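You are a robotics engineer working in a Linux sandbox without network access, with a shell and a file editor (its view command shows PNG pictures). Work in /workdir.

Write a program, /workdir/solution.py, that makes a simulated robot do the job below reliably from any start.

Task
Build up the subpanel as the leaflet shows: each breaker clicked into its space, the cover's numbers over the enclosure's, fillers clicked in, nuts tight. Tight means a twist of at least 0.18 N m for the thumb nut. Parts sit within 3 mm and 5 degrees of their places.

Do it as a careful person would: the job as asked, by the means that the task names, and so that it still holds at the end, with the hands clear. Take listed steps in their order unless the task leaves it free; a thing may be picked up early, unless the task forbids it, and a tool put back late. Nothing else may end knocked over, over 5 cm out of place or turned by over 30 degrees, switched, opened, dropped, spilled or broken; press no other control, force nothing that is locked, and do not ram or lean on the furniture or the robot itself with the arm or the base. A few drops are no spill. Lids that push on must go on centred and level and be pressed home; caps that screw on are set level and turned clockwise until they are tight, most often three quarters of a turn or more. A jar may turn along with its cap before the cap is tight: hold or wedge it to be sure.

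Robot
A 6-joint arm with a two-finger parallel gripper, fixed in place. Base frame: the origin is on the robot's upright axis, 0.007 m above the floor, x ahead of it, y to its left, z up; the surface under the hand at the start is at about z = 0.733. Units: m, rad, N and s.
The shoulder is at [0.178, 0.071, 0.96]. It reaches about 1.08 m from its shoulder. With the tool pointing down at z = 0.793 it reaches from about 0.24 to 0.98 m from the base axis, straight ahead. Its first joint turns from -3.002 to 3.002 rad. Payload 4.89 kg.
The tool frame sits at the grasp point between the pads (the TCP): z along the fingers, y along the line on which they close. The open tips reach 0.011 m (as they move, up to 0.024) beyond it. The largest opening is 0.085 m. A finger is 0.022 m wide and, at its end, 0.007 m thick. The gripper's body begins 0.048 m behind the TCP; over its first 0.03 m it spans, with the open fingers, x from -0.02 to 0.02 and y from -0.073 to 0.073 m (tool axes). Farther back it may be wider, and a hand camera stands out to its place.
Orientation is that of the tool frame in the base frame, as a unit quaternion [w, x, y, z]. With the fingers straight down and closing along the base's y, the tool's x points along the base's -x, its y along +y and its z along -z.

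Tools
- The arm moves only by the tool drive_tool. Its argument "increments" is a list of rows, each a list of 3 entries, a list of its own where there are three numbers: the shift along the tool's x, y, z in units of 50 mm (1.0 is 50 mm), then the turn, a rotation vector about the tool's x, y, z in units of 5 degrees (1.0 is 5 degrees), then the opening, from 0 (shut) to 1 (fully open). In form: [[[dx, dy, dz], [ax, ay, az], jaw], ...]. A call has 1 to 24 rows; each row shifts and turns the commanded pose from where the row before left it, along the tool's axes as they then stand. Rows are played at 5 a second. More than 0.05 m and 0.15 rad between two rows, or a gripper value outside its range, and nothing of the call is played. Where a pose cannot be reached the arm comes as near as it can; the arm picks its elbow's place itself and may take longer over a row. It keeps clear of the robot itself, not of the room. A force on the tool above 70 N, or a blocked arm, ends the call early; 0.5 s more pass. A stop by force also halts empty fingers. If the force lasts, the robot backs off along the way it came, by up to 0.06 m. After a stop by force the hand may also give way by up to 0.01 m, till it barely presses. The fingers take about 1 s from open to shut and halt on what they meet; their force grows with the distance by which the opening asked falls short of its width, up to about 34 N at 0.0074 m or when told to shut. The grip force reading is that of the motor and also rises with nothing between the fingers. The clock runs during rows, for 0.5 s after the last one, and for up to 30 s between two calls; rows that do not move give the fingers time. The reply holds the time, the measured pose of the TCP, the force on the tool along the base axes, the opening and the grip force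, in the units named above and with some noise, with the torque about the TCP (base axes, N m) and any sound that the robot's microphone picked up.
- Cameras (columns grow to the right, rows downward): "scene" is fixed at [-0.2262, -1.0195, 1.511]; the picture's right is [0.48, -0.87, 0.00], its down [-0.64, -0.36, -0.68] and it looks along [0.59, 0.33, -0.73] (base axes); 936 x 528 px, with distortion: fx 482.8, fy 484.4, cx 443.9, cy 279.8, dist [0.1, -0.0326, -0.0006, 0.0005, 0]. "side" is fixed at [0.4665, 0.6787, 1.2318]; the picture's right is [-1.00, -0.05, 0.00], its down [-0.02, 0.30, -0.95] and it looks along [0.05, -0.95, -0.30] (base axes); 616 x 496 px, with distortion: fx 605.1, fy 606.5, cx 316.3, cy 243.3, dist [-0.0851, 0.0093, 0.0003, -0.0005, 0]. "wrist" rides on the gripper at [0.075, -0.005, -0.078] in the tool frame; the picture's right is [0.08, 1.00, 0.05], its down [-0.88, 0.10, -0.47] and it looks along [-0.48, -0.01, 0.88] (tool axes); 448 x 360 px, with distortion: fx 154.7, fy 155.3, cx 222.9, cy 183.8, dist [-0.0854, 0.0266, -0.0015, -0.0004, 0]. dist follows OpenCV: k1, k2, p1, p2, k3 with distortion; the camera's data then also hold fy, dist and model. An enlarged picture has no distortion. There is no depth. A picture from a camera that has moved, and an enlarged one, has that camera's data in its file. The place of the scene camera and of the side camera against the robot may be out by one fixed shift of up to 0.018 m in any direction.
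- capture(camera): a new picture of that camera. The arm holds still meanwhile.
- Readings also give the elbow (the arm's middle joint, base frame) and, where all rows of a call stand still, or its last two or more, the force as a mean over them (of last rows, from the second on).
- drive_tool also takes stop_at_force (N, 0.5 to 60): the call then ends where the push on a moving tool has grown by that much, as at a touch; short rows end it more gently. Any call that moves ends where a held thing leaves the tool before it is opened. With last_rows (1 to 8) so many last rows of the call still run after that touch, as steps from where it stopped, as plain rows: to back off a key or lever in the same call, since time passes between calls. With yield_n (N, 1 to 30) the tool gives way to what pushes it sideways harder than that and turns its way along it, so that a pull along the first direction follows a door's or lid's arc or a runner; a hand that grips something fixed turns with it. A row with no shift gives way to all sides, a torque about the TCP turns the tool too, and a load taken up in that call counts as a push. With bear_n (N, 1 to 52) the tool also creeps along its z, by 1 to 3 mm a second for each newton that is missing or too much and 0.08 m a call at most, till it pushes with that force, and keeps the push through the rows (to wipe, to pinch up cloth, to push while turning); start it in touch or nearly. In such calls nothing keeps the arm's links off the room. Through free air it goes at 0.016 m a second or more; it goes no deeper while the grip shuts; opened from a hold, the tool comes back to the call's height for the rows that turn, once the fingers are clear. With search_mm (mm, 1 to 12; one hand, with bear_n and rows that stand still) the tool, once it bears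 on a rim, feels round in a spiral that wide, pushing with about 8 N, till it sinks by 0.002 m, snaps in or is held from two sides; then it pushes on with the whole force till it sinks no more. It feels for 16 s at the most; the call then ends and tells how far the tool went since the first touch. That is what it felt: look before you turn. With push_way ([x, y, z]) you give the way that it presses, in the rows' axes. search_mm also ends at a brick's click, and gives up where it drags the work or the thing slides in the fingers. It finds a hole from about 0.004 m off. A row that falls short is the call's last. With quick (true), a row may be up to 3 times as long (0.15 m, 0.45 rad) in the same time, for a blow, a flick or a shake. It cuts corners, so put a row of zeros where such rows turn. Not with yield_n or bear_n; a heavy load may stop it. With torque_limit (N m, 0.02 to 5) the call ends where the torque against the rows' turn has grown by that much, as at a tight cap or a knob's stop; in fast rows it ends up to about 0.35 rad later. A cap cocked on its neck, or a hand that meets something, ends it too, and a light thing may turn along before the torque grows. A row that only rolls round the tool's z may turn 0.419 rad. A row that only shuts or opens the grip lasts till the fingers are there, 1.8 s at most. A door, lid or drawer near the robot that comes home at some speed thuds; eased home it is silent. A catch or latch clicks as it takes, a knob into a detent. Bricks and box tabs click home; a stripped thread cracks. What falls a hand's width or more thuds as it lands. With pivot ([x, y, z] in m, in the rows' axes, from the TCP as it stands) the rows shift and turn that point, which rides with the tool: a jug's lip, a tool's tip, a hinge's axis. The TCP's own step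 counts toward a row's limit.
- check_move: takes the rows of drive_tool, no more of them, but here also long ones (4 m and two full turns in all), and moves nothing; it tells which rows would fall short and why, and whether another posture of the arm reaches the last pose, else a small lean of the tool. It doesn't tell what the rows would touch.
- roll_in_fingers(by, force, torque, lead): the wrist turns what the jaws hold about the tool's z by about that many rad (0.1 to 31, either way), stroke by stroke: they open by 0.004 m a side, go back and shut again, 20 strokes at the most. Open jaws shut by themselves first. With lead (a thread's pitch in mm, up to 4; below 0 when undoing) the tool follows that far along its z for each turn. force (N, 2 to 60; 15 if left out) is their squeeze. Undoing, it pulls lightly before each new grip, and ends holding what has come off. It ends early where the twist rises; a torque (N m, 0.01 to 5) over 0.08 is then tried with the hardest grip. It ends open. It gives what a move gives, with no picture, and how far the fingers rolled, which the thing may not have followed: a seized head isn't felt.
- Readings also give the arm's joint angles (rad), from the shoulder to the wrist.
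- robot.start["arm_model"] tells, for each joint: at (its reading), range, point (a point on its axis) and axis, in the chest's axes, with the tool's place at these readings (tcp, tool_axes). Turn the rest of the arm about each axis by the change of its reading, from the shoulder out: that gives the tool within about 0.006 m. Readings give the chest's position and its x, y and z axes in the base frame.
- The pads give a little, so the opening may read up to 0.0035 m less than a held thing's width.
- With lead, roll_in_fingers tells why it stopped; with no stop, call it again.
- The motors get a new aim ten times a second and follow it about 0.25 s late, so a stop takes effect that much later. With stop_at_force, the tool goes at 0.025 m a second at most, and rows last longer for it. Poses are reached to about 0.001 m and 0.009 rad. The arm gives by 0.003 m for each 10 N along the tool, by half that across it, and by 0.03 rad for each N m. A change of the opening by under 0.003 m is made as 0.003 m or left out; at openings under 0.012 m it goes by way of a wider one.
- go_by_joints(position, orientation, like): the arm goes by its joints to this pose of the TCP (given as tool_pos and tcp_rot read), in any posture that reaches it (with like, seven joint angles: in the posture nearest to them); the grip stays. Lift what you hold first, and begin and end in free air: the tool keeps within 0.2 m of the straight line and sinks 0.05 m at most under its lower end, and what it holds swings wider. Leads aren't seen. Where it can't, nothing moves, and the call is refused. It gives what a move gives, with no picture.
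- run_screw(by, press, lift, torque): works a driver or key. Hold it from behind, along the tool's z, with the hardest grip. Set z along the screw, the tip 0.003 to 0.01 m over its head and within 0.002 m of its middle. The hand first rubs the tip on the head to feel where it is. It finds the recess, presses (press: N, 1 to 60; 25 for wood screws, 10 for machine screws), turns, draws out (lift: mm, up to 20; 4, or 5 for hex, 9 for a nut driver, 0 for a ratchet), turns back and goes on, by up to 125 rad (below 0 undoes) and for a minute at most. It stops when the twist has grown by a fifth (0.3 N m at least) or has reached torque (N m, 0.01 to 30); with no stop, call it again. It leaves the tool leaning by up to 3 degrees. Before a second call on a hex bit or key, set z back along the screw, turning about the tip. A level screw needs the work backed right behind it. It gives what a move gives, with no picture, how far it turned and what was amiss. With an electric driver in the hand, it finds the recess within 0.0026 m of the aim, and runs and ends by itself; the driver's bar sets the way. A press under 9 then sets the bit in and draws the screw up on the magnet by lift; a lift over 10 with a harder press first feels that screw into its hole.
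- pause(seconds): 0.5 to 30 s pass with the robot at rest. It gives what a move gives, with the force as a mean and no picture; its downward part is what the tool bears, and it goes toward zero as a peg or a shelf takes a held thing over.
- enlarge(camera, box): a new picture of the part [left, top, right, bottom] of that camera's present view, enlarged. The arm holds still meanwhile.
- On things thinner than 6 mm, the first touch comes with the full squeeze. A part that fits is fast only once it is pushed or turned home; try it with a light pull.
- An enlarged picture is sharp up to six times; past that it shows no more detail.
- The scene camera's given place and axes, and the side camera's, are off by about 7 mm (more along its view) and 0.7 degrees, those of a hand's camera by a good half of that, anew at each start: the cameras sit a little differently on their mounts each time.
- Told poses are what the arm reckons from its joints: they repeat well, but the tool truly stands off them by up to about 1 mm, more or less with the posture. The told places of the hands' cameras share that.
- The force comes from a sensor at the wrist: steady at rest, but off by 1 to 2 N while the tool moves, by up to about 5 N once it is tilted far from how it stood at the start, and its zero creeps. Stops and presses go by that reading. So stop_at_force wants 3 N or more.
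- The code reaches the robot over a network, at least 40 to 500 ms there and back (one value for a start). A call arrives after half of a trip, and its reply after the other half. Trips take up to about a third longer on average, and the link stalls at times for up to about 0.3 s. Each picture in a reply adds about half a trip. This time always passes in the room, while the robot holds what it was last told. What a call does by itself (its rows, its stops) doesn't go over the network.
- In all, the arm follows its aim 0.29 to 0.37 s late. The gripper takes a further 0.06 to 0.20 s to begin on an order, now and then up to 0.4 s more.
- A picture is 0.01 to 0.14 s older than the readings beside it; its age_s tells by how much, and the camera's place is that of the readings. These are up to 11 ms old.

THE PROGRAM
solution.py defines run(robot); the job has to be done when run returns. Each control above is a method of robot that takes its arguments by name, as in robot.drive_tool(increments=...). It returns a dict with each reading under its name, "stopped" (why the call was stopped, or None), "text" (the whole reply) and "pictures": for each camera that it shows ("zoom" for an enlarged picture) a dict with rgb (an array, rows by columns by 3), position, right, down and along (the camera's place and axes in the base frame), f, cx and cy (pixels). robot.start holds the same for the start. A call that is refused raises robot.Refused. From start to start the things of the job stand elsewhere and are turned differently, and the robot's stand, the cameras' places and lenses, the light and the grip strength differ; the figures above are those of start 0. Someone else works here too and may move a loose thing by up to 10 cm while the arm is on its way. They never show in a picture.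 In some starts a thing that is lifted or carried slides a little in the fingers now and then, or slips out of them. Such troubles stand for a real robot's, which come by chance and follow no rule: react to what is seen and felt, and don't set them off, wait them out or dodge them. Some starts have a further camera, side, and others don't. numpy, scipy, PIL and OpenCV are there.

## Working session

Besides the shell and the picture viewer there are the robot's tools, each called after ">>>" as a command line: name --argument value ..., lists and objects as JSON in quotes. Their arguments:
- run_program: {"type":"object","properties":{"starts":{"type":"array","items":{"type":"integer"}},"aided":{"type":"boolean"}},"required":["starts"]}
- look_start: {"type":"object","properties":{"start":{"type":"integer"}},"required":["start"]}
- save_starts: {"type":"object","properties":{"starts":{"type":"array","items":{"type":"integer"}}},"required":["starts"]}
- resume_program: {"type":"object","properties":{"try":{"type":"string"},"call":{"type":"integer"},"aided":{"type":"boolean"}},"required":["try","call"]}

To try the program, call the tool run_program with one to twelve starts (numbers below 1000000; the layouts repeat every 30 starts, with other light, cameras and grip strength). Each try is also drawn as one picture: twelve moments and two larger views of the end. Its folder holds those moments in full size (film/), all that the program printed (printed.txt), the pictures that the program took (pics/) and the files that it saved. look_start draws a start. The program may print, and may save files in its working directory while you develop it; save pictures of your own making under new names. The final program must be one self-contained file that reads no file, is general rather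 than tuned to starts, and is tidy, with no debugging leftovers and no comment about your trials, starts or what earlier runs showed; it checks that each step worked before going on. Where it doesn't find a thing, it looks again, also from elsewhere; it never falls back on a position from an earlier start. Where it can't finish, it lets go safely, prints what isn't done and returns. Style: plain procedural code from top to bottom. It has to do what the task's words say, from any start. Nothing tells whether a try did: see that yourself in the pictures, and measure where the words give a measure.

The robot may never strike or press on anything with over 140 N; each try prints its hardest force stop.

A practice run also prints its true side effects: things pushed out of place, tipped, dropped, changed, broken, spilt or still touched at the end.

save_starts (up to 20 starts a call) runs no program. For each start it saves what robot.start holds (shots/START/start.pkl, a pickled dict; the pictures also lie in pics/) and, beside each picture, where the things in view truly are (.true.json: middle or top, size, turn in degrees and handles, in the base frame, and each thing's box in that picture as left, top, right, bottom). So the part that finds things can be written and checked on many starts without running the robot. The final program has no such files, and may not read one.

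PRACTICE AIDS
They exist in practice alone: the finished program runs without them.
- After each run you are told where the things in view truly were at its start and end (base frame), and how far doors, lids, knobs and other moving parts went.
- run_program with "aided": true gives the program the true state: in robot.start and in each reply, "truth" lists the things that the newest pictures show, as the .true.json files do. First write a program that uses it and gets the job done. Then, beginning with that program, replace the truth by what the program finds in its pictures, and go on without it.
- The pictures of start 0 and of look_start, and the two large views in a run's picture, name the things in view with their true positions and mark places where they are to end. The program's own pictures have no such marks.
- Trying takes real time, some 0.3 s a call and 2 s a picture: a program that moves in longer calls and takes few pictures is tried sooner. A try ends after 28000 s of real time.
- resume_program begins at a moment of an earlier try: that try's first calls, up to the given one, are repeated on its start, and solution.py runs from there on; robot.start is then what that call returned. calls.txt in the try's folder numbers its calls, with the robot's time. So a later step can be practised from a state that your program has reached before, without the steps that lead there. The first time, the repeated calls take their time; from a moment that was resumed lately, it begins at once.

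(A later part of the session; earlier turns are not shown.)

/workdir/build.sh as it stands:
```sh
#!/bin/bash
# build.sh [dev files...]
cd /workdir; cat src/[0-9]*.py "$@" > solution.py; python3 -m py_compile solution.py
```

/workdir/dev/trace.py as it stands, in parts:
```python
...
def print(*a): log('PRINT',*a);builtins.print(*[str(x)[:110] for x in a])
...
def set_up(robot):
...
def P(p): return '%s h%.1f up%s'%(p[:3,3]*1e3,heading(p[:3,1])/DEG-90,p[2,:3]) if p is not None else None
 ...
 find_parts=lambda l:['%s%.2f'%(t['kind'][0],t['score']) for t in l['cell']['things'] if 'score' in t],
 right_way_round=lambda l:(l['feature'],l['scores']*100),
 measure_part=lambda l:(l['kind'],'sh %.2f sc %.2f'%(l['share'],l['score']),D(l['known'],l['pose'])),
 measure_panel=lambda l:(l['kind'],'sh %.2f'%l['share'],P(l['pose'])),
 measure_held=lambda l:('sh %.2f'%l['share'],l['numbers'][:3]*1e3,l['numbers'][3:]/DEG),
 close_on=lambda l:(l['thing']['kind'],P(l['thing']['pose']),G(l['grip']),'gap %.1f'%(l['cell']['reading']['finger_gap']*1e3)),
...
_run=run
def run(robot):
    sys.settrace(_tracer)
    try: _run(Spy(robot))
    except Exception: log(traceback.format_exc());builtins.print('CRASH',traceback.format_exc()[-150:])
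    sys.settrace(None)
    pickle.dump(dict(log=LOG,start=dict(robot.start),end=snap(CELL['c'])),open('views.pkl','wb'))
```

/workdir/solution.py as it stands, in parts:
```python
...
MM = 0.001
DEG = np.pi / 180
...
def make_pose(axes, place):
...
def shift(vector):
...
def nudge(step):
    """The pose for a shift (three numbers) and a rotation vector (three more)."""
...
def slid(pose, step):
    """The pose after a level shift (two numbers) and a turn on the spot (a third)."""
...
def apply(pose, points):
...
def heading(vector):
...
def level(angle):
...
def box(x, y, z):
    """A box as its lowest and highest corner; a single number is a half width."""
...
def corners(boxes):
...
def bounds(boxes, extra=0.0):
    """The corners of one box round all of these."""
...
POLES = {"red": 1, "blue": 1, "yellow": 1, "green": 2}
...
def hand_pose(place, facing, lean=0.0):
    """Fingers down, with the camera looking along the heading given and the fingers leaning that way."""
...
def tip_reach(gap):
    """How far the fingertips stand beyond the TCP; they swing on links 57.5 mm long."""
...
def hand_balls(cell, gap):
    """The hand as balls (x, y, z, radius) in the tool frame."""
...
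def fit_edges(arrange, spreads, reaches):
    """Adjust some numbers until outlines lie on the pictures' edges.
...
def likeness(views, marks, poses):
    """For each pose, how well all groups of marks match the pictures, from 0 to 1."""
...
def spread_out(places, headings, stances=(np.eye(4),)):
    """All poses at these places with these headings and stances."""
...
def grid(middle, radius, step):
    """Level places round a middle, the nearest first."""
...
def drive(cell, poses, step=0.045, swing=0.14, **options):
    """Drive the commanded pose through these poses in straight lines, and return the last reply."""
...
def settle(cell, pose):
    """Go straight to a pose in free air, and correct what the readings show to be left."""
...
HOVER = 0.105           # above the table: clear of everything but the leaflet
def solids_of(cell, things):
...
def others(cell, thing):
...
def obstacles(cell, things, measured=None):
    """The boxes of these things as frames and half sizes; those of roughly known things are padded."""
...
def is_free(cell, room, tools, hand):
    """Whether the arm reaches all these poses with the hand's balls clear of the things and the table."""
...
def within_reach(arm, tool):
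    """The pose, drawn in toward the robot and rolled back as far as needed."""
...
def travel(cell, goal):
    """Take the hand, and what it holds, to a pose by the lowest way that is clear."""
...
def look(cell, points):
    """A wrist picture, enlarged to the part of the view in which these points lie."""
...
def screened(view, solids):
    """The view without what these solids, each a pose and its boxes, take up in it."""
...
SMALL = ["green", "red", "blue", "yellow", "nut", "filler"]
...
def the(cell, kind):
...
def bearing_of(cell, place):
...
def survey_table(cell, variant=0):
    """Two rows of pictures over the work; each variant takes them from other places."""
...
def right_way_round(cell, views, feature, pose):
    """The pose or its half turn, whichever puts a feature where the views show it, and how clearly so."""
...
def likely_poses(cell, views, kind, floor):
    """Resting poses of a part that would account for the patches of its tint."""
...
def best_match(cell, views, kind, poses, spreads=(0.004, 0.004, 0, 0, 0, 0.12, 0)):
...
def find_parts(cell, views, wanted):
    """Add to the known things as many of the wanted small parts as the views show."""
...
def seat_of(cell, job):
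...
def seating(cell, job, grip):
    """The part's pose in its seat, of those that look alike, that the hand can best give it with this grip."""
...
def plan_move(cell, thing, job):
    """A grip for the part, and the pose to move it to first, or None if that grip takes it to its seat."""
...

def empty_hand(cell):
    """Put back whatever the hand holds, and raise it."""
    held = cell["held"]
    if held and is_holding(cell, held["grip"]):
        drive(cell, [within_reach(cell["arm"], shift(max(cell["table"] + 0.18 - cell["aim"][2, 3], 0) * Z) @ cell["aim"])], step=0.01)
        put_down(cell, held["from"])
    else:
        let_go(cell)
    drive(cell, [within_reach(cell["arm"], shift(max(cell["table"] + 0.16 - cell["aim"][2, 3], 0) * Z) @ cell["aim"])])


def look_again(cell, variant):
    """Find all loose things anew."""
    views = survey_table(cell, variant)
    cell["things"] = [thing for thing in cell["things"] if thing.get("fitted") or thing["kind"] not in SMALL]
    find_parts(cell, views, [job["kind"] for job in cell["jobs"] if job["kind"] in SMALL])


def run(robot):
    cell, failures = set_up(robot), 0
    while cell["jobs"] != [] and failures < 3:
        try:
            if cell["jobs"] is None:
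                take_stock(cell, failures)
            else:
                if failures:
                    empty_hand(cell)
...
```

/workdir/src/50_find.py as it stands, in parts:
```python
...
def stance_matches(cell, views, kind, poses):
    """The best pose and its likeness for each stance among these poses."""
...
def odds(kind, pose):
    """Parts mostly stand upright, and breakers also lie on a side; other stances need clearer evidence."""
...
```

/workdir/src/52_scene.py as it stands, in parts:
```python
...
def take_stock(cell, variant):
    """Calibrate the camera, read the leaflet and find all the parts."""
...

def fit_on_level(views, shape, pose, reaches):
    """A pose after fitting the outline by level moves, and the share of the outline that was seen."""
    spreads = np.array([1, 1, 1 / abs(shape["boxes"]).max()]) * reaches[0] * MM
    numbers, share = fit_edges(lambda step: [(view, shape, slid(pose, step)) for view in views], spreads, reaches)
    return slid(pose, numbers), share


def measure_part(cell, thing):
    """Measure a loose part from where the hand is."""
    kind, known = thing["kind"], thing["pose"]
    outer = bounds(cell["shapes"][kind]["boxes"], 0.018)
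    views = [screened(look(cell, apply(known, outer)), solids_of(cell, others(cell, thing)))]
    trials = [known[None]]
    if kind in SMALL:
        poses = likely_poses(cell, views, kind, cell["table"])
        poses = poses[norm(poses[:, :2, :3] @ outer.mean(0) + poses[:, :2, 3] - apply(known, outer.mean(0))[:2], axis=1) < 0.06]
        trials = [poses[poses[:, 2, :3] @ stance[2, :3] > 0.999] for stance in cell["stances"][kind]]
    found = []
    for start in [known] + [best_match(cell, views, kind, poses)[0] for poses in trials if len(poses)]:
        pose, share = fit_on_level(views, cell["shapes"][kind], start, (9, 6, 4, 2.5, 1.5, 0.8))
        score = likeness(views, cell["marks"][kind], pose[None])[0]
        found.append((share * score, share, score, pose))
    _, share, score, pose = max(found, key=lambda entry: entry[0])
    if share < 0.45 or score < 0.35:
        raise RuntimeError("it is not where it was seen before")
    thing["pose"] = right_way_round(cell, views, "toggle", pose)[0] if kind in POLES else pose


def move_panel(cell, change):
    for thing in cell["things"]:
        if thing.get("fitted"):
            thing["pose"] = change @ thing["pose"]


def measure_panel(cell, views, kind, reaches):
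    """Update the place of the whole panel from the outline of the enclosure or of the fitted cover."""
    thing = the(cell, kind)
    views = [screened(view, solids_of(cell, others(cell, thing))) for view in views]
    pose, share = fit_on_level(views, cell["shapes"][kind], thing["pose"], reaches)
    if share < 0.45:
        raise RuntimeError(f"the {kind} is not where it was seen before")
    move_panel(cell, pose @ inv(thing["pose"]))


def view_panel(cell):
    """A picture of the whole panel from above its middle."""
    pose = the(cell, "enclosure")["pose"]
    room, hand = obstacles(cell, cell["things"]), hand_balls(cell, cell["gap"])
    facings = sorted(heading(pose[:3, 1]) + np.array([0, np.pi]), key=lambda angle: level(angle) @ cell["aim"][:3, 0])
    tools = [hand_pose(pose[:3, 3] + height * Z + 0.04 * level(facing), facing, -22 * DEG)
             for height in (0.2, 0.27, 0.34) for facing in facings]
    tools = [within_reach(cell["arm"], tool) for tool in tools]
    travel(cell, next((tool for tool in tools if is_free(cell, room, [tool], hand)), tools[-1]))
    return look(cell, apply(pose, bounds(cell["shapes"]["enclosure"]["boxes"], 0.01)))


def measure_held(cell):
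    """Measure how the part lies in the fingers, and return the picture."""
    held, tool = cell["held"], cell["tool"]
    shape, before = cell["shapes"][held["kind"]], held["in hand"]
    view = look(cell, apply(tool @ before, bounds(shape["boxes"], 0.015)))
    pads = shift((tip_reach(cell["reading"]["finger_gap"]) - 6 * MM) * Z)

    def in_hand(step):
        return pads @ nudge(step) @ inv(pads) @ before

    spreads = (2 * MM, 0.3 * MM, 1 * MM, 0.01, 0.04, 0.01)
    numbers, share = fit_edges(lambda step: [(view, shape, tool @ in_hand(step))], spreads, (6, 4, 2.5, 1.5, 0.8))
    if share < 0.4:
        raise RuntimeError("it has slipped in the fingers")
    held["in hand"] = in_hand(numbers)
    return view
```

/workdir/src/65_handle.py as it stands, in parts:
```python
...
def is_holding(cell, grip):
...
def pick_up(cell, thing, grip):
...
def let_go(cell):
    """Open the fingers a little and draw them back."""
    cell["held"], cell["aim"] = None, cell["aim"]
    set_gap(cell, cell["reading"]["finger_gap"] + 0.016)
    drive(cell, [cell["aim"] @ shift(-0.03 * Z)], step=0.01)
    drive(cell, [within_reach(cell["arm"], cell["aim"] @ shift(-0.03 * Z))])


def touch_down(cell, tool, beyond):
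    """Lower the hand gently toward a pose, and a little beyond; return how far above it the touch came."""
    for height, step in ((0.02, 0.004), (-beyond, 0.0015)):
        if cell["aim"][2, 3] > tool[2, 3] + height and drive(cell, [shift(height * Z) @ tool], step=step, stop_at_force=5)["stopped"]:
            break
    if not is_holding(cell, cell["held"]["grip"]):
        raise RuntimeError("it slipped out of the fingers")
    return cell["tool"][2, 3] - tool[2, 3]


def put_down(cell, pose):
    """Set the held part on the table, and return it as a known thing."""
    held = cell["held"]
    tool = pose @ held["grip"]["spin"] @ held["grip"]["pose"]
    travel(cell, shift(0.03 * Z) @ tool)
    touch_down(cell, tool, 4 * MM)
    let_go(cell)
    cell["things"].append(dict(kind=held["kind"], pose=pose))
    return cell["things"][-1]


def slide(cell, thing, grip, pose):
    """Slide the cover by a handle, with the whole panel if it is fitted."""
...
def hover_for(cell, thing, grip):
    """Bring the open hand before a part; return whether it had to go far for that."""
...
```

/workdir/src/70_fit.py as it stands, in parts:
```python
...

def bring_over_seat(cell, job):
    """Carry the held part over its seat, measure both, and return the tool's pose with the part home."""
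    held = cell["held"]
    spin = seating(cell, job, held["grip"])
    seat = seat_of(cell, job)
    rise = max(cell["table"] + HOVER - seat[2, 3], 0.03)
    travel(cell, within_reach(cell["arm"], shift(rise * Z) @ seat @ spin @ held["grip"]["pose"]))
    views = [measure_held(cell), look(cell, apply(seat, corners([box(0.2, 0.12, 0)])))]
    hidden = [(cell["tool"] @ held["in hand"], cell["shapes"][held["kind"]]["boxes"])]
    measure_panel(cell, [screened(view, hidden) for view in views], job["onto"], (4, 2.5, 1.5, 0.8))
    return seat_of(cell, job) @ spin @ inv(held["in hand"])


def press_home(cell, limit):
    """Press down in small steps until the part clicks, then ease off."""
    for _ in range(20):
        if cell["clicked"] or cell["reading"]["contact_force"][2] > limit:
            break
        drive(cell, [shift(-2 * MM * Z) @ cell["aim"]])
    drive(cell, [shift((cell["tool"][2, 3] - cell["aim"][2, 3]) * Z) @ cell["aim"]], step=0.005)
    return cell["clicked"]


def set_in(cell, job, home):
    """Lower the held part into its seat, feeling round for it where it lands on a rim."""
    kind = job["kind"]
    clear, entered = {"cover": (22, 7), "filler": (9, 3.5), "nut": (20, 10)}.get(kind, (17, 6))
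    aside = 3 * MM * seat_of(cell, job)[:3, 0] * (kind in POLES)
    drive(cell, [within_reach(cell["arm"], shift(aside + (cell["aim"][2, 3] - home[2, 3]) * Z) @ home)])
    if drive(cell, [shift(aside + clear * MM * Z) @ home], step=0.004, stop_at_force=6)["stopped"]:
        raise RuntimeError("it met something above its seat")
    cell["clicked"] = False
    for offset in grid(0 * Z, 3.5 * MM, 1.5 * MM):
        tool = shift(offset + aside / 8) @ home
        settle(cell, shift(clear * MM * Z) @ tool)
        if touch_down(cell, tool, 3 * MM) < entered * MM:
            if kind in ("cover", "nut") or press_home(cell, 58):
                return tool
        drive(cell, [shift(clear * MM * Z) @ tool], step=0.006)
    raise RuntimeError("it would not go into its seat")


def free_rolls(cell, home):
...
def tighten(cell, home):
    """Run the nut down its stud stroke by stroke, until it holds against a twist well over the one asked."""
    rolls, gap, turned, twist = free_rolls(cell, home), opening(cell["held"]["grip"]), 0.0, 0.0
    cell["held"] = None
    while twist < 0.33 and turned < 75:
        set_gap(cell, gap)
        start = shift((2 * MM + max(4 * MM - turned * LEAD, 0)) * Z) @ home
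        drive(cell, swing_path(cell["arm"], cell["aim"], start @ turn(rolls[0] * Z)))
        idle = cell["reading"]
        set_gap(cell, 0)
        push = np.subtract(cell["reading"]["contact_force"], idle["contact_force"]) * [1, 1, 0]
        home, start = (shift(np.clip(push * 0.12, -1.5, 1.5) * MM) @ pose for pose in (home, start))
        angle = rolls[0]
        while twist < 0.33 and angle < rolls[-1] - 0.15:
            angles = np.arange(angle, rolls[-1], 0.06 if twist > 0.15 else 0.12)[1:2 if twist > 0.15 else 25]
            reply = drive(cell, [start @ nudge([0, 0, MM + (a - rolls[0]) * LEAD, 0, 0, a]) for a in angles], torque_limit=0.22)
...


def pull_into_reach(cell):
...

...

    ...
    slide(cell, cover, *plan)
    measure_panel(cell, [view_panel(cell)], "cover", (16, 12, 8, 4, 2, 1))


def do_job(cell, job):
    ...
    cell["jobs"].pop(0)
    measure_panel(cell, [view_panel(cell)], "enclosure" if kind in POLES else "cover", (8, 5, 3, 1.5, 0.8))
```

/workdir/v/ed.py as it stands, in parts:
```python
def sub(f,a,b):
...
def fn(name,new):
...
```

```bash
cd /workdir/v && export OMP_NUM_THREADS=1 && python3 - <<'E'
from ed import *
fn('measure_part','''
def locate(cell, thing, extra):
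    """The pose of a loose part in a picture taken with so much room round it, and whether its outline fits well."""
    kind, known = thing["kind"], thing["pose"]
    outer = bounds(cell["shapes"][kind]["boxes"], extra)
    views = [screened(look(cell, apply(known, outer)), solids_of(cell, others(cell, thing)))]
    if kind in SMALL:
        poses = likely_poses(cell, views, kind, cell["table"])
        away = norm(poses[:, :2, :3] @ outer.mean(0) + poses[:, :2, 3] - apply(known, outer.mean(0))[:2], axis=1)
        matches = stance_matches(cell, views, kind, poses[away < 0.04 + extra])
    else:
        matches = [best_match(cell, views, kind, known[None])]
    found = []
    for start in [known] + [pose for pose, _ in matches]:
        pose, share = fit_on_level(views, cell["shapes"][kind], start, (9, 6, 4, 2.5, 1.5, 0.8))
        score = likeness(views, cell["marks"][kind], pose[None])[0]
        found.append((share * score * odds(kind, pose), share, score, pose))
    _, share, score, pose = max(found, key=lambda entry: entry[0])
    return right_way_round(cell, views, "toggle", pose)[0] if kind in POLES else pose, share > 0.58 and score > 0.45


def measure_part(cell, thing):
    """Measure a loose part from where the hand is, with a wider picture in between if it isn't where expected."""
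    for extra in (0.018, 0.1, 0.018):
        thing["pose"], certain = locate(cell, thing, extra)
        if certain and extra < 0.1:
            return
    raise RuntimeError("it is not where it was seen before")
''')
fn('view_panel','''
def hover_over(cell, place, facings):
    """Bring the camera over a place, looking down, with the hand at one of these headings."""
    room, hand = obstacles(cell, cell["things"]), hand_balls(cell, cell["gap"])
    facings = sorted(facings, key=lambda angle: level(angle) @ cell["aim"][:3, 0])
    tools = [within_reach(cell["arm"], hand_pose(place + height * Z + 0.04 * level(facing), facing, -22 * DEG))
             for height in (0.2, 0.27, 0.34) for facing in facings]
    travel(cell, next((tool for tool in tools if is_free(cell, room, [tool], hand)), tools[-1]))


def view_panel(cell):
    """A picture of the whole panel from above its middle."""
    pose = the(cell, "enclosure")["pose"]
    hover_over(cell, pose[:3, 3], heading(pose[:3, 1]) + np.array([0, np.pi]))
    return look(cell, apply(pose, bounds(cell["shapes"]["enclosure"]["boxes"], 0.01)))
''')
fn('measure_held','''
def measure_held(cell, view):
    """Measure how the part lies in the fingers; a small part's tilt counts only where it is plain to see."""
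    held, tool = cell["held"], cell["tool"]
    shape, pads = cell["shapes"][held["kind"]], shift((tip_reach(cell["reading"]["finger_gap"]) - 6 * MM) * Z)

    def in_hand(step):
        return pads @ nudge(step) @ inv(pads) @ held["in hand"]

    straight, tilted = (fit_edges(lambda step: [(view, shape, tool @ in_hand(step))], (2 * MM, 0.3 * MM, MM, *turns),
                                  (6, 4, 2.5, 1.5, 0.8)) for turns in ((0, 0, 0.01), (0.01, 0.04, 0.01)))
    numbers, share = tilted if held["kind"] == "cover" or tilted[1] > straight[1] + 0.15 else straight
    if share < 0.4:
        raise RuntimeError("it has slipped in the fingers")
    held["in hand"] = in_hand(numbers)
''')
fn('bring_over_seat','''
def bring_over_seat(cell, job):
    """Carry the held part over its seat, measure both, and return the tool's pose with the part home."""
    held, kind = cell["held"], job["kind"]
    spin, seat, boxes = seating(cell, job, held["grip"]), seat_of(cell, job), cell["shapes"][kind]["boxes"]
    rise = max(cell["table"] + HOVER - seat[2, 3], 0.03)
    travel(cell, within_reach(cell["arm"], shift(rise * Z) @ seat @ spin @ held["grip"]["pose"]))
    points = apply(cell["tool"] @ held["in hand"], bounds(boxes, 0.015))
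    views = [look(cell, points if kind in POLES else np.vstack([points, apply(seat, bounds(boxes))]))]
    measure_held(cell, views[0])
    if kind != "cover":
        views.append(look(cell, apply(seat, corners([box(0.2, 0.12, 0)]))))
        views = [screened(view, [(cell["tool"] @ held["in hand"], boxes)]) for view in views]
        measure_panel(cell, views, job["onto"], (4, 2.5, 1.5, 0.8))
    if kind not in POLES or norm(seat_of(cell, job)[:3, 3] - seat[:3, 3]) > 2 * MM:
        seat = seat_of(cell, job)
    return seat @ spin @ inv(held["in hand"])
''')
sub('70_fit.py','''    for _ in range(20):
        if cell["clicked"]''','''    for _ in range(14):
        if cell["clicked"]''')
sub('70_fit.py','shift(-2 * MM * Z)','shift(-3 * MM * Z)')
fn('set_in','''
def set_in(cell, job, home):
    """Lower the held part into its seat, feeling round for it where it lands on a rim."""
    kind, axes = job["kind"], seat_of(cell, job)[:3, :3]
    clear, entered, force = {"cover": (22, 7, 7), "filler": (9, 3.5, 5), "nut": (20, 10, 5)}.get(kind, (17, 6, 12))
    aside = 3 * MM * axes[:, 0] * (kind in POLES)
    drive(cell, [within_reach(cell["arm"], shift(aside + (cell["aim"][2, 3] - home[2, 3]) * Z) @ home)])
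    if drive(cell, [shift(aside + clear * MM * Z) @ home], step=0.004, stop_at_force=6)["stopped"]:
        raise RuntimeError("it met something above its seat")
    cell["clicked"] = False
    for offset in grid(0 * Z, 2.7 * MM, 1.3 * MM):
        tool = shift(axes @ offset + aside / 6) @ home
        settle(cell, shift(clear * MM * Z) @ tool)
        if touch_down(cell, tool, force) < entered * MM:
            if kind in ("cover", "nut") or press_home(cell, 58):
                return tool
        drive(cell, [shift(clear * MM * Z) @ tool], step=0.006)
    raise RuntimeError("it would not go into its seat")
''')
fn('touch_down','''
def touch_down(cell, tool, force):
    """Lower the hand gently toward a pose until it pushes with this force; return how far above the pose that was."""
    for height, step in ((0.02, 0.004), (-(2 + 0.5 * force) * MM, 0.0015)):
        if cell["aim"][2, 3] > tool[2, 3] + height + MM:
            if drive(cell, [shift(height * Z) @ tool], step=step, stop_at_force=force)["stopped"]:
                break
    if not is_holding(cell, cell["held"]["grip"]):
        raise RuntimeError("it slipped out of the fingers")
    return cell["tool"][2, 3] - tool[2, 3]
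''')
sub('65_handle.py','touch_down(cell, tool, 4 * MM)','touch_down(cell, tool, 5)')
sub('65_handle.py','cell["held"], cell["aim"] = None, cell["aim"]','cell["held"] = None')
fn('fetch','''
def approach(cell, job):
    """Go to the handiest part for a job and measure it; return it with its grip and the pose to move it to first."""
    choice = [thing for thing in cell["things"] if thing["kind"] == job["kind"] and not thing.get("fitted")]
    if not choice:
        raise RuntimeError("it was not found")
    choice.sort(key=lambda thing: norm(thing["pose"][:3, 3] - cell["aim"][:3, 3]) - thing["pose"][2, 2])
    thing, plan = next(((thing, plan) for thing in choice for plan in [plan_move(cell, thing, job)] if plan), (choice[0], None))
    if plan:
        hover_for(cell, thing, plan[0])
    else:
        place = thing["pose"][:3, 3]
        hover_over(cell, place, bearing_of(cell, place) + np.array([-90, 90]) * DEG)
    for _ in range(3):
        measure_part(cell, thing)
        plan = plan_move(cell, thing, job)
        if not plan:
            raise RuntimeError("no way to grip it was found")
        if not hover_for(cell, thing, plan[0]):
            break
    return thing, *plan


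def fetch(cell, job):
    """Get a part for a job into the hand, after standing it up or moving it into reach where that is needed."""
    for _ in range(6):
        thing, grip, target = approach(cell, job)
        if target is None:
            return pick_up(cell, thing, grip)
        if thing["kind"] == "cover":
            slide(cell, thing, grip, target)
        else:
            pick_up(cell, thing, grip)
            put_down(cell, target)
    raise RuntimeError("it would not stay upright")
''')
fn('look_again','''
def look_again(cell, variant):
    """Find all things anew, since any of them may have been moved."""
    views = survey_table(cell, variant)
    cell["things"] = [thing for thing in cell["things"] if thing.get("fitted") or thing["kind"] not in SMALL]
    for kind in ("leaflet", "cover", "enclosure")[:2 if the(cell, "cover").get("fitted") else 3]:
        thing = the(cell, kind)
        known = thing["pose"]
        poses = spread_out(grid(known[:3, 3], 0.2, 0.02), np.arange(-40, 41, 8) * DEG, [make_pose(known[:3, :3], 0)])
        pose, score = best_match(cell, views, kind, poses, (0.01, 0.01, 0, 0, 0, 0.06, 0))
        if score > 1.1 * likeness(views, cell["marks"][kind], known[None])[0]:
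            move_thing(cell, thing, pose)
    check_panel(cell)
    find_parts(cell, views, [job["kind"] for job in cell["jobs"] if job["kind"] in SMALL])
''')
fn('move_panel','''
def move_thing(cell, thing, pose):
    """Note a thing's new pose; the parts of the panel move together."""
    change = pose @ inv(thing["pose"])
    for other in cell["things"]:
        if other is thing or (other.get("fitted") and thing.get("fitted")):
            other["pose"] = change @ other["pose"]
''')
sub('52_scene.py','    move_panel(cell, pose @ inv(thing["pose"]))','    move_thing(cell, thing, pose)')
sub('65_handle.py','''    if thing.get("fitted"):
        move_panel(cell, change)
    thing["pose"] = pose''','''    move_thing(cell, thing, pose)''')
fn('view_panel','''
def check_panel(cell):
    """Measure the place of the whole panel from above its middle."""
    pose = the(cell, "enclosure")["pose"]
    hover_over(cell, pose[:3, 3], heading(pose[:3, 1]) + np.array([0, np.pi]))
    view = look(cell, apply(pose, bounds(cell["shapes"]["enclosure"]["boxes"], 0.015)))
    measure_panel(cell, [view], "cover" if the(cell, "cover").get("fitted") else "enclosure", (5, 16))
''')
fn('measure_panel','''
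def measure_panel(cell, views, kind, reaches):
    """Update the place of the whole panel from the outline of the enclosure or of the fitted cover."""
    thing = the(cell, kind)
    views = [screened(view, solids_of(cell, others(cell, thing))) for view in views]
    pose, share = max((fit_on_level(views, cell["shapes"][kind], thing["pose"], reach) for reach in reaches),
                      key=lambda fit: fit[1])
    if share < 0.45:
        raise RuntimeError(f"the {kind} is not where it was seen before")
    move_thing(cell, thing, pose)
''')
fn('fit_on_level','''
def fit_on_level(views, shape, pose, reach):
    """A pose after fitting the outline by level moves within reach (mm), and the share of the outline that was seen."""
    spreads = np.array([1, 1, 1 / abs(shape["boxes"]).max()]) * reach * MM
    numbers, share = fit_edges(lambda step: [(view, shape, slid(pose, step)) for view in views], spreads,
                               np.geomspace(reach, 0.8, 4 + int(reach / 4)))
    return slid(pose, numbers), share
''')
sub('52_scene.py','start, (9, 6, 4, 2.5, 1.5, 0.8))','start, 9)')
sub('70_fit.py','job["onto"], (4, 2.5, 1.5, 0.8))','job["onto"], [4])')
sub('70_fit.py','''    measure_panel(cell, [view_panel(cell)], "cover", (16, 12, 8, 4, 2, 1))''','    check_panel(cell)')
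sub('70_fit.py','''    measure_panel(cell, [view_panel(cell)], "enclosure" if kind in POLES else "cover", (8, 5, 3, 1.5, 0.8))''','    check_panel(cell)')
fn('run','''
def run(robot):
    cell, failures = set_up(robot), 0
    while cell["jobs"] != [] and failures < 4:
        try:
            if cell["jobs"] is None:
                take_stock(cell, failures)
            else:
                if failures:
                    look_again(cell, failures - 1)
                do_job(cell, cell["jobs"][0])
            failures = 0
        except (RuntimeError, robot.Refused) as trouble:
            failures += 1
            print(f"Trouble with the {cell['jobs'][0]['kind'] if cell['jobs'] else 'survey'}: {trouble}")
            empty_hand(cell)
    print("Not done:", [job["kind"] for job in cell["jobs"] or []])
''')
fn('empty_hand','''
def raise_hand(cell):
    rise = max(cell["table"] + 0.18 - cell["aim"][2, 3], 0)
    drive(cell, [within_reach(cell["arm"], shift(share * rise * Z) @ cell["aim"]) for share in (0.5, 1)], step=0.01)


def empty_hand(cell):
    """Put back whatever the hand holds, and raise it."""
    held = cell["held"]
    try:
        if held and is_holding(cell, held["grip"]):
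            raise_hand(cell)
            put_down(cell, held["from"])
        else:
            let_go(cell)
    except RuntimeError:
        let_go(cell)
    raise_hand(cell)
''')
s=open('../dev/trace.py').read()
s=s.replace(""" measure_part=lambda l:(l['kind'],""",""" locate=lambda l:(l['kind'],l['extra'],""").replace("""l['numbers'][3:]/DEG),""","""l['numbers'][3:]/DEG,'tilted %.2f'%l['tilted'][1],l['tilted'][0][3:]/DEG),""")
s=s.replace(" right_way_round=lambda l:(l['feature'],l['scores']*100),\n"," look_again=lambda l:[P(the(l['cell'],k)['pose']) for k in('leaflet','cover')],\n")
open('../dev/trace.py','w').write(s)
E
cd .. && ./build.sh dev/trace.py && python3 -m pyflakes solution.py 2>/dev/null | head; grep -n "view_panel\|move_panel" src/*
```

```text
(no output)
```

>>> run_program --starts '[0,1,2,5,6,7]' --aided true

```text
start 0: the program ran to its end; ended at 2091 s after 1264 calls; force stops 0; side effects: none; picture: runs/017_start0/film.png
truly, at the start (base frame, m): subpanel enclosure middle [0.491, -0.728, 0.774], turned -134.0 degrees; subpanel cover middle [0.235, -0.96, 0.746], turned -52.0 degrees; green breaker middle [0.694, -0.475, 0.759], turned 61.0 degrees; red breaker middle [0.767, -0.535, 0.746], turned -156.0 degrees; red breaker middle [0.857, -0.418, 0.746], turned 112.0 degrees; blue breaker middle [0.734, -0.308, 0.746], turned 113.0 degrees; yellow breaker middle [0.66, -0.178, 0.746], turned 160.0 degrees; yellow breaker middle [0.559, -0.271, 0.746], turned 145.0 degrees; blue breaker middle [0.483, -0.436, 0.746], turned -64.0 degrees; red breaker middle [0.59, -0.537, 0.771], turned 60.0 degrees; blue breaker middle [0.431, -0.542, 0.746], turned 31.0 degrees; filler plate middle [0.175, -0.706, 0.743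], turned -112.0 degrees; filler plate middle [0.315, -0.732, 0.743], turned 160.0 degrees; thumb nut middle [0.678, -0.364, 0.74], turned -6.0 degrees; thumb nut middle [0.251, -0.724, 0.74], turned 177.0 degrees; thumb nut middle [0.244, -0.59, 0.74], turned -152.0 degrees
truly, at the end (base frame, m): subpanel enclosure middle [0.587, -0.706, 0.774], turned -100.0 degrees; subpanel cover middle [0.587, -0.706, 0.81], turned -100.0 degrees; green breaker middle [0.609, -0.576, 0.781], turned -100.0 degrees; red breaker middle [0.603, -0.615, 0.779], turned -100.0 degrees; red breaker middle [0.576, -0.771, 0.779], turned -100.0 degrees; blue breaker middle [0.572, -0.797, 0.779], turned -99.0 degrees; yellow breaker middle [0.585, -0.719, 0.779], turned -99.0 degrees; yellow breaker middle [0.589, -0.693, 0.779], turned -100.0 degrees; blue breaker middle [0.581, -0.745, 0.779], turned -99.0 degrees; red breaker middle [0.598, -0.641, 0.779], turned -100.0 degrees; blue breaker middle [0.594, -0.667, 0.779], turned -100.0 degrees; filler plate middle [0.563, -0.849, 0.805], turned -100.0 degrees; filler plate middle [0.567, -0.823, 0.805], turned 81.0 degrees; thumb nut middle [0.678, -0.363, 0.74], turned -5.0 degrees; thumb nut middle [0.25, -0.722, 0.74], turned 175.0 degrees; thumb nut middle [0.244, -0.59, 0.74], turned -152.0 degrees
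Trouble with the red: the hand did not arrive (stopped in row 4: the held thing left the tool; the commanded p
Trouble with the blue: the fingers missed it
Trouble with the blue: the hand did not arrive (stopped in row 10: the held thing left the tool; the commanded
Trouble with the red: the hand did not arrive (stopped in row 12: the held thing left the tool; the commanded 
Trouble with the blue: the hand did not arrive (stopped in row 5: the held thing left the tool; the commanded 
Trouble with the nut: it would not run down and tighten
Trouble with the nut: the hand did not arrive (None)
Trouble with the nut: it would not go into its seat
Trouble with the nut: it would not go into its seat
Not done: ['nut', 'nut', 'nut', 'nut']

start 1: the program ran to its end; ended at 1992 s after 1128 calls; force stops 0; side effects: none; picture: runs/017_start1/film.png
truly, at the start (base frame, m): subpanel enclosure middle [0.721, -0.267, 0.781], turned -13.0 degrees; subpanel cover middle [0.643, -0.631, 0.753], turned -133.0 degrees; green breaker middle [0.936, 0.079, 0.766], turned -77.0 degrees; red breaker middle [0.707, -0.092, 0.754], turned 110.0 degrees; red breaker middle [0.631, 0.228, 0.754], turned 160.0 degrees; blue breaker middle [0.917, 0.243, 0.754], turned 49.0 degrees; yellow breaker middle [0.564, 0.076, 0.754], turned 45.0 degrees; yellow breaker middle [0.887, -0.115, 0.754], turned -87.0 degrees; blue breaker middle [0.728, 0.129, 0.754], turned 1.0 degrees; red breaker middle [0.622, 0.007, 0.754], turned 171.0 degrees; blue breaker middle [0.817, 0.123, 0.754], turned -136.0 degrees; filler plate middle [0.498, -0.263, 0.751], turned 166.0 degrees; filler plate middle [0.643, -0.407, 0.751], turned 21.0 degrees; thumb nut middle [0.568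, -0.068, 0.748], turned 128.0 degrees; thumb nut middle [0.553, 0.198, 0.748], turned 174.0 degrees; thumb nut middle [0.732, 0.025, 0.748], turned -97.0 degrees
truly, at the end (base frame, m): subpanel enclosure middle [0.734, -0.265, 0.781], turned -15.0 degrees; subpanel cover middle [0.735, -0.264, 0.816], turned -14.0 degrees; green breaker middle [0.609, -0.232, 0.786], turned -14.0 degrees; red breaker middle [0.646, -0.242, 0.786], turned -14.0 degrees; red breaker middle [0.797, -0.281, 0.786], turned -14.0 degrees; blue breaker middle [0.822, -0.288, 0.786], turned -14.0 degrees; yellow breaker middle [0.747, -0.268, 0.786], turned -15.0 degrees; yellow breaker middle [0.722, -0.262, 0.786], turned -14.0 degrees; blue breaker middle [0.697, -0.255, 0.786], turned -14.0 degrees; red breaker middle [0.671, -0.249, 0.786], turned -14.0 degrees; blue breaker middle [0.772, -0.275, 0.786], turned -15.0 degrees; filler plate middle [0.873, -0.3, 0.811], turned 165.0 degrees; filler plate middle [0.848, -0.293, 0.811], turned 165.0 degrees; thumb nut middle [0.554, -0.281, 0.813], turned -88.0 degrees; thumb nut middle [0.553, 0.198, 0.748], turned 174.0 degrees; thumb nut middle [0.692, -0.098, 0.748], turned -65.0 degrees
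Trouble with the survey: the leaflet could not be read
Trouble with the filler: it is not where it was seen before
Trouble with the nut: it would not run down and tighten
Trouble with the nut: the hand did not arrive (None)
Trouble with the nut: it would not go into its seat
Trouble with the nut: it would not go into its seat
Not done: ['nut', 'nut', 'nut', 'nut']

start 2: the program ran to its end; ended at 2264 s after 1271 calls; force stops 0; side effects: none; picture: runs/017_start2/film.png
truly, at the start (base frame, m): subpanel enclosure middle [0.85, 0.056, 0.788], turned -82.0 degrees; subpanel cover middle [0.91, -0.321, 0.761], turned 83.0 degrees; green breaker middle [0.88, 0.431, 0.786], turned -68.0 degrees; red breaker middle [0.772, 0.291, 0.762], turned -133.0 degrees; red breaker middle [0.775, 0.414, 0.762], turned 118.0 degrees; blue breaker middle [0.811, 0.58, 0.762], turned -127.0 degrees; yellow breaker middle [0.66, 0.149, 0.762], turned -74.0 degrees; yellow breaker middle [0.701, 0.491, 0.762], turned 136.0 degrees; blue breaker middle [0.635, 0.267, 0.762], turned 89.0 degrees; red breaker middle [0.989, 0.127, 0.762], turned 97.0 degrees; blue breaker middle [0.607, 0.492, 0.762], turned -33.0 degrees; filler plate middle [0.653, -0.06, 0.759], turned 165.0 degrees; filler plate middle [0.632, 0.053, 0.759], turned 127.0 degrees; thumb nut middle [0.939, 0.261, 0.756], turned -80.0 degrees; thumb nut middle [0.642, 0.004, 0.756], turned 39.0 degrees; thumb nut middle [0.728, 0.069, 0.756], turned 65.0 degrees
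truly, at the end (base frame, m): subpanel enclosure middle [0.855, 0.074, 0.788], turned -84.0 degrees; subpanel cover middle [0.855, 0.075, 0.824], turned -84.0 degrees; green breaker middle [0.841, 0.202, 0.794], turned -83.0 degrees; red breaker middle [0.848, 0.138, 0.794], turned -84.0 degrees; red breaker middle [0.862, 0.011, 0.794], turned -84.0 degrees; blue breaker middle [0.865, -0.015, 0.794], turned -83.0 degrees; yellow breaker middle [0.854, 0.087, 0.794], turned -84.0 degrees; yellow breaker middle [0.856, 0.062, 0.794], turned -84.0 degrees; blue breaker middle [0.851, 0.113, 0.794], turned -84.0 degrees; red breaker middle [0.845, 0.164, 0.794], turned -84.0 degrees; blue breaker middle [0.859, 0.036, 0.794], turned -84.0 degrees; filler plate middle [0.871, -0.065, 0.819], turned 96.0 degrees; filler plate middle [0.868, -0.04, 0.819], turned 96.0 degrees; thumb nut middle [0.939, 0.261, 0.756], turned -80.0 degrees; thumb nut middle [0.934, -0.087, 0.821], turned 5.0 degrees; thumb nut middle [0.776, 0.235, 0.821], turned -21.0 degrees
Trouble with the nut: it would not run down and tighten
Trouble with the nut: the hand did not arrive (None)
Trouble with the nut: the hand did not arrive (None)
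Trouble with the nut: no way to grip it was found
Not done: ['nut', 'nut']

start 5: the program ran to its end; ended at 2160 s after 1311 calls; force stops 0; side effects: none; picture: runs/017_start5/film.png
truly, at the start (base frame, m): subpanel enclosure middle [0.748, -0.122, 0.78], turned -86.0 degrees; subpanel cover middle [0.936, -0.475, 0.755], turned -11.0 degrees; green breaker middle [0.809, 0.161, 0.767], turned -103.0 degrees; red breaker middle [0.845, 0.304, 0.755], turned 62.0 degrees; red breaker middle [0.76, 0.376, 0.755], turned -130.0 degrees; blue breaker middle [0.876, 0.047, 0.755], turned 15.0 degrees; yellow breaker middle [0.518, 0.41, 0.755], turned -101.0 degrees; yellow breaker middle [0.705, 0.163, 0.755], turned 64.0 degrees; blue breaker middle [0.751, 0.258, 0.755], turned 121.0 degrees; red breaker middle [0.528, 0.208, 0.755], turned 113.0 degrees; blue breaker middle [0.645, 0.4, 0.755], turned -55.0 degrees; filler plate middle [0.607, 0.105, 0.753], turned -74.0 degrees; filler plate middle [0.531, 0.129, 0.753], turned 155.0 degrees; thumb nut middle [0.628, -0.006, 0.75], turned -145.0 degrees; thumb nut middle [0.727, -0.339, 0.75], turned 19.0 degrees; thumb nut middle [0.581, -0.294, 0.75], turned -121.0 degrees
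truly, at the end (base frame, m): subpanel enclosure middle [0.746, -0.114, 0.78], turned -86.0 degrees; subpanel cover middle [0.745, -0.113, 0.814], turned -87.0 degrees; green breaker middle [0.739, 0.007, 0.786], turned -86.0 degrees; red breaker middle [0.742, -0.053, 0.786], turned -87.0 degrees; red breaker middle [0.75, -0.174, 0.786], turned -87.0 degrees; blue breaker middle [0.744, -0.077, 0.786], turned -86.0 degrees; yellow breaker middle [0.747, -0.126, 0.786], turned -86.0 degrees; yellow breaker middle [0.745, -0.102, 0.786], turned -86.0 degrees; blue breaker middle [0.748, -0.15, 0.786], turned -87.0 degrees; red breaker middle [0.741, -0.029, 0.786], turned -87.0 degrees; blue breaker middle [0.751, -0.198, 0.786], turned -86.0 degrees; filler plate middle [0.752, -0.222, 0.809], turned -87.0 degrees; filler plate middle [0.753, -0.246, 0.809], turned 93.0 degrees; thumb nut middle [0.679, 0.041, 0.811], turned 5.0 degrees; thumb nut middle [0.727, -0.34, 0.75], turned 17.0 degrees; thumb nut middle [0.581, -0.294, 0.75], turned -121.0 degrees
Trouble with the red: the hand did not arrive (stopped in row 4: the held thing left the tool; the commanded p
Trouble with the filler: it is not where it was seen before
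Trouble with the nut: it would not run down and tighten
Trouble with the nut: the hand did not arrive (None)
Trouble with the nut: it would not go into its seat
Trouble with the nut: it would not go into its seat
Not done: ['nut', 'nut', 'nut', 'nut']

start 6: the program ran to its end; ended at 1139 s after 687 calls; force stops 0; side effects: none; picture: runs/017_start6/film.png
truly, at the start (base frame, m): subpanel enclosure middle [0.555, 0.389, 0.778], turned -39.0 degrees; subpanel cover middle [0.911, 0.185, 0.75], turned -123.0 degrees; green breaker middle [0.315, 0.745, 0.763], turned -56.0 degrees; red breaker middle [0.461, 0.763, 0.75], turned -67.0 degrees; red breaker middle [0.047, 0.621, 0.75], turned -114.0 degrees; blue breaker middle [0.318, 0.644, 0.775], turned -60.0 degrees; yellow breaker middle [0.138, 0.706, 0.75], turned 86.0 degrees; yellow breaker middle [0.309, 0.389, 0.75], turned -31.0 degrees; blue breaker middle [0.239, 0.546, 0.75], turned -63.0 degrees; red breaker middle [0.374, 0.535, 0.75], turned -179.0 degrees; blue breaker middle [0.177, 0.457, 0.75], turned -58.0 degrees; filler plate middle [0.401, 0.317, 0.747], turned -116.0 degrees; filler plate middle [0.512, 0.23, 0.747], turned -106.0 degrees; thumb nut middle [0.451, 0.21, 0.744], turned 19.0 degrees; thumb nut middle [0.62, 0.172, 0.744], turned -136.0 degrees; thumb nut middle [0.794, 0.373, 0.744], turned 43.0 degrees
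truly, at the end (base frame, m): subpanel enclosure middle [0.557, 0.391, 0.778], turned -38.0 degrees; subpanel cover middle [0.911, 0.185, 0.75], turned -123.0 degrees; green breaker middle [0.453, 0.474, 0.784], turned -38.0 degrees; red breaker middle [0.505, 0.433, 0.784], turned -39.0 degrees; red breaker middle [0.609, 0.35, 0.784], turned -39.0 degrees; blue breaker middle [0.526, 0.416, 0.784], turned -38.0 degrees; yellow breaker middle [0.567, 0.383, 0.784], turned -39.0 degrees; yellow breaker middle [0.546, 0.4, 0.784], turned -39.0 degrees; blue breaker middle [0.588, 0.367, 0.784], turned -39.0 degrees; red breaker middle [0.484, 0.449, 0.784], turned -38.0 degrees; blue breaker middle [0.63, 0.334, 0.784], turned -38.0 degrees; filler plate middle [0.401, 0.317, 0.747], turned -116.0 degrees; filler plate middle [0.512, 0.23, 0.747], turned -106.0 degrees; thumb nut middle [0.451, 0.21, 0.744], turned 19.0 degrees; thumb nut middle [0.62, 0.172, 0.744], turned -136.0 degrees; thumb nut middle [0.794, 0.373, 0.744], turned 43.0 degrees
Trouble with the survey: the leaflet could not be read
Trouble with the survey: the leaflet could not be read
Trouble with the blue: it met something above its seat
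Trouble with the yellow: it is not where it was seen before
Trouble with the yellow: it is not where it was seen before
Trouble with the yellow: it is not where it was seen before
Trouble with the yellow: it is not where it was seen before
Not done: ['yellow', 'cover', 'filler', 'nut', 'nut', 'nut', 'nut']

start 7: the program ran to its end; ended at 2099 s after 1076 calls; force stops 0; side effects: none; picture: runs/017_start7/film.png
truly, at the start (base frame, m): subpanel enclosure middle [0.514, 0.431, 0.79], turned -30.0 degrees; subpanel cover middle [0.763, 0.228, 0.762], turned -122.0 degrees; green breaker middle [0.312, 0.78, 0.775], turned -61.0 degrees; red breaker middle [0.098, 0.659, 0.762], turned 168.0 degrees; red breaker middle [0.273, 0.396, 0.762], turned 91.0 degrees; blue breaker middle [0.379, 0.672, 0.762], turned 90.0 degrees; yellow breaker middle [0.097, 0.529, 0.762], turned 101.0 degrees; yellow breaker middle [0.119, 0.784, 0.762], turned -110.0 degrees; blue breaker middle [0.263, 0.532, 0.762], turned 76.0 degrees; red breaker middle [0.678, 0.505, 0.762], turned 142.0 degrees; blue breaker middle [0.484, 0.608, 0.762], turned 51.0 degrees; filler plate middle [0.353, 0.313, 0.76], turned -88.0 degrees; filler plate middle [0.545, 0.234, 0.76], turned -25.0 degrees; thumb nut middle [0.174, 0.432, 0.756], turned -40.0 degrees; thumb nut middle [0.458, 0.232, 0.756], turned -121.0 degrees; thumb nut middle [0.309, 0.595, 0.756], turned 98.0 degrees
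truly, at the end (base frame, m): subpanel enclosure middle [0.513, 0.432, 0.79], turned -29.0 degrees; subpanel cover middle [0.513, 0.432, 0.826], turned -29.0 degrees; green breaker middle [0.398, 0.497, 0.796], turned -30.0 degrees; red breaker middle [0.571, 0.4, 0.796], turned -29.0 degrees; red breaker middle [0.455, 0.465, 0.796], turned -30.0 degrees; blue breaker middle [0.594, 0.387, 0.796], turned -30.0 degrees; yellow breaker middle [0.501, 0.439, 0.796], turned -29.0 degrees; yellow breaker middle [0.524, 0.426, 0.796], turned -30.0 degrees; blue breaker middle [0.548, 0.413, 0.796], turned -30.0 degrees; red breaker middle [0.432, 0.478, 0.796], turned -29.0 degrees; blue breaker middle [0.478, 0.452, 0.796], turned -29.0 degrees; filler plate middle [0.64, 0.36, 0.821], turned 151.0 degrees; filler plate middle [0.617, 0.373, 0.821], turned -29.0 degrees; thumb nut middle [0.392, 0.572, 0.823], turned -134.0 degrees; thumb nut middle [0.695, 0.401, 0.823], turned 83.0 degrees; thumb nut middle [0.634, 0.293, 0.823], turned -65.0 degrees
Trouble with the nut: the hand did not arrive (None)
Trouble with the nut: the hand did not arrive (None)
Not done: []
```

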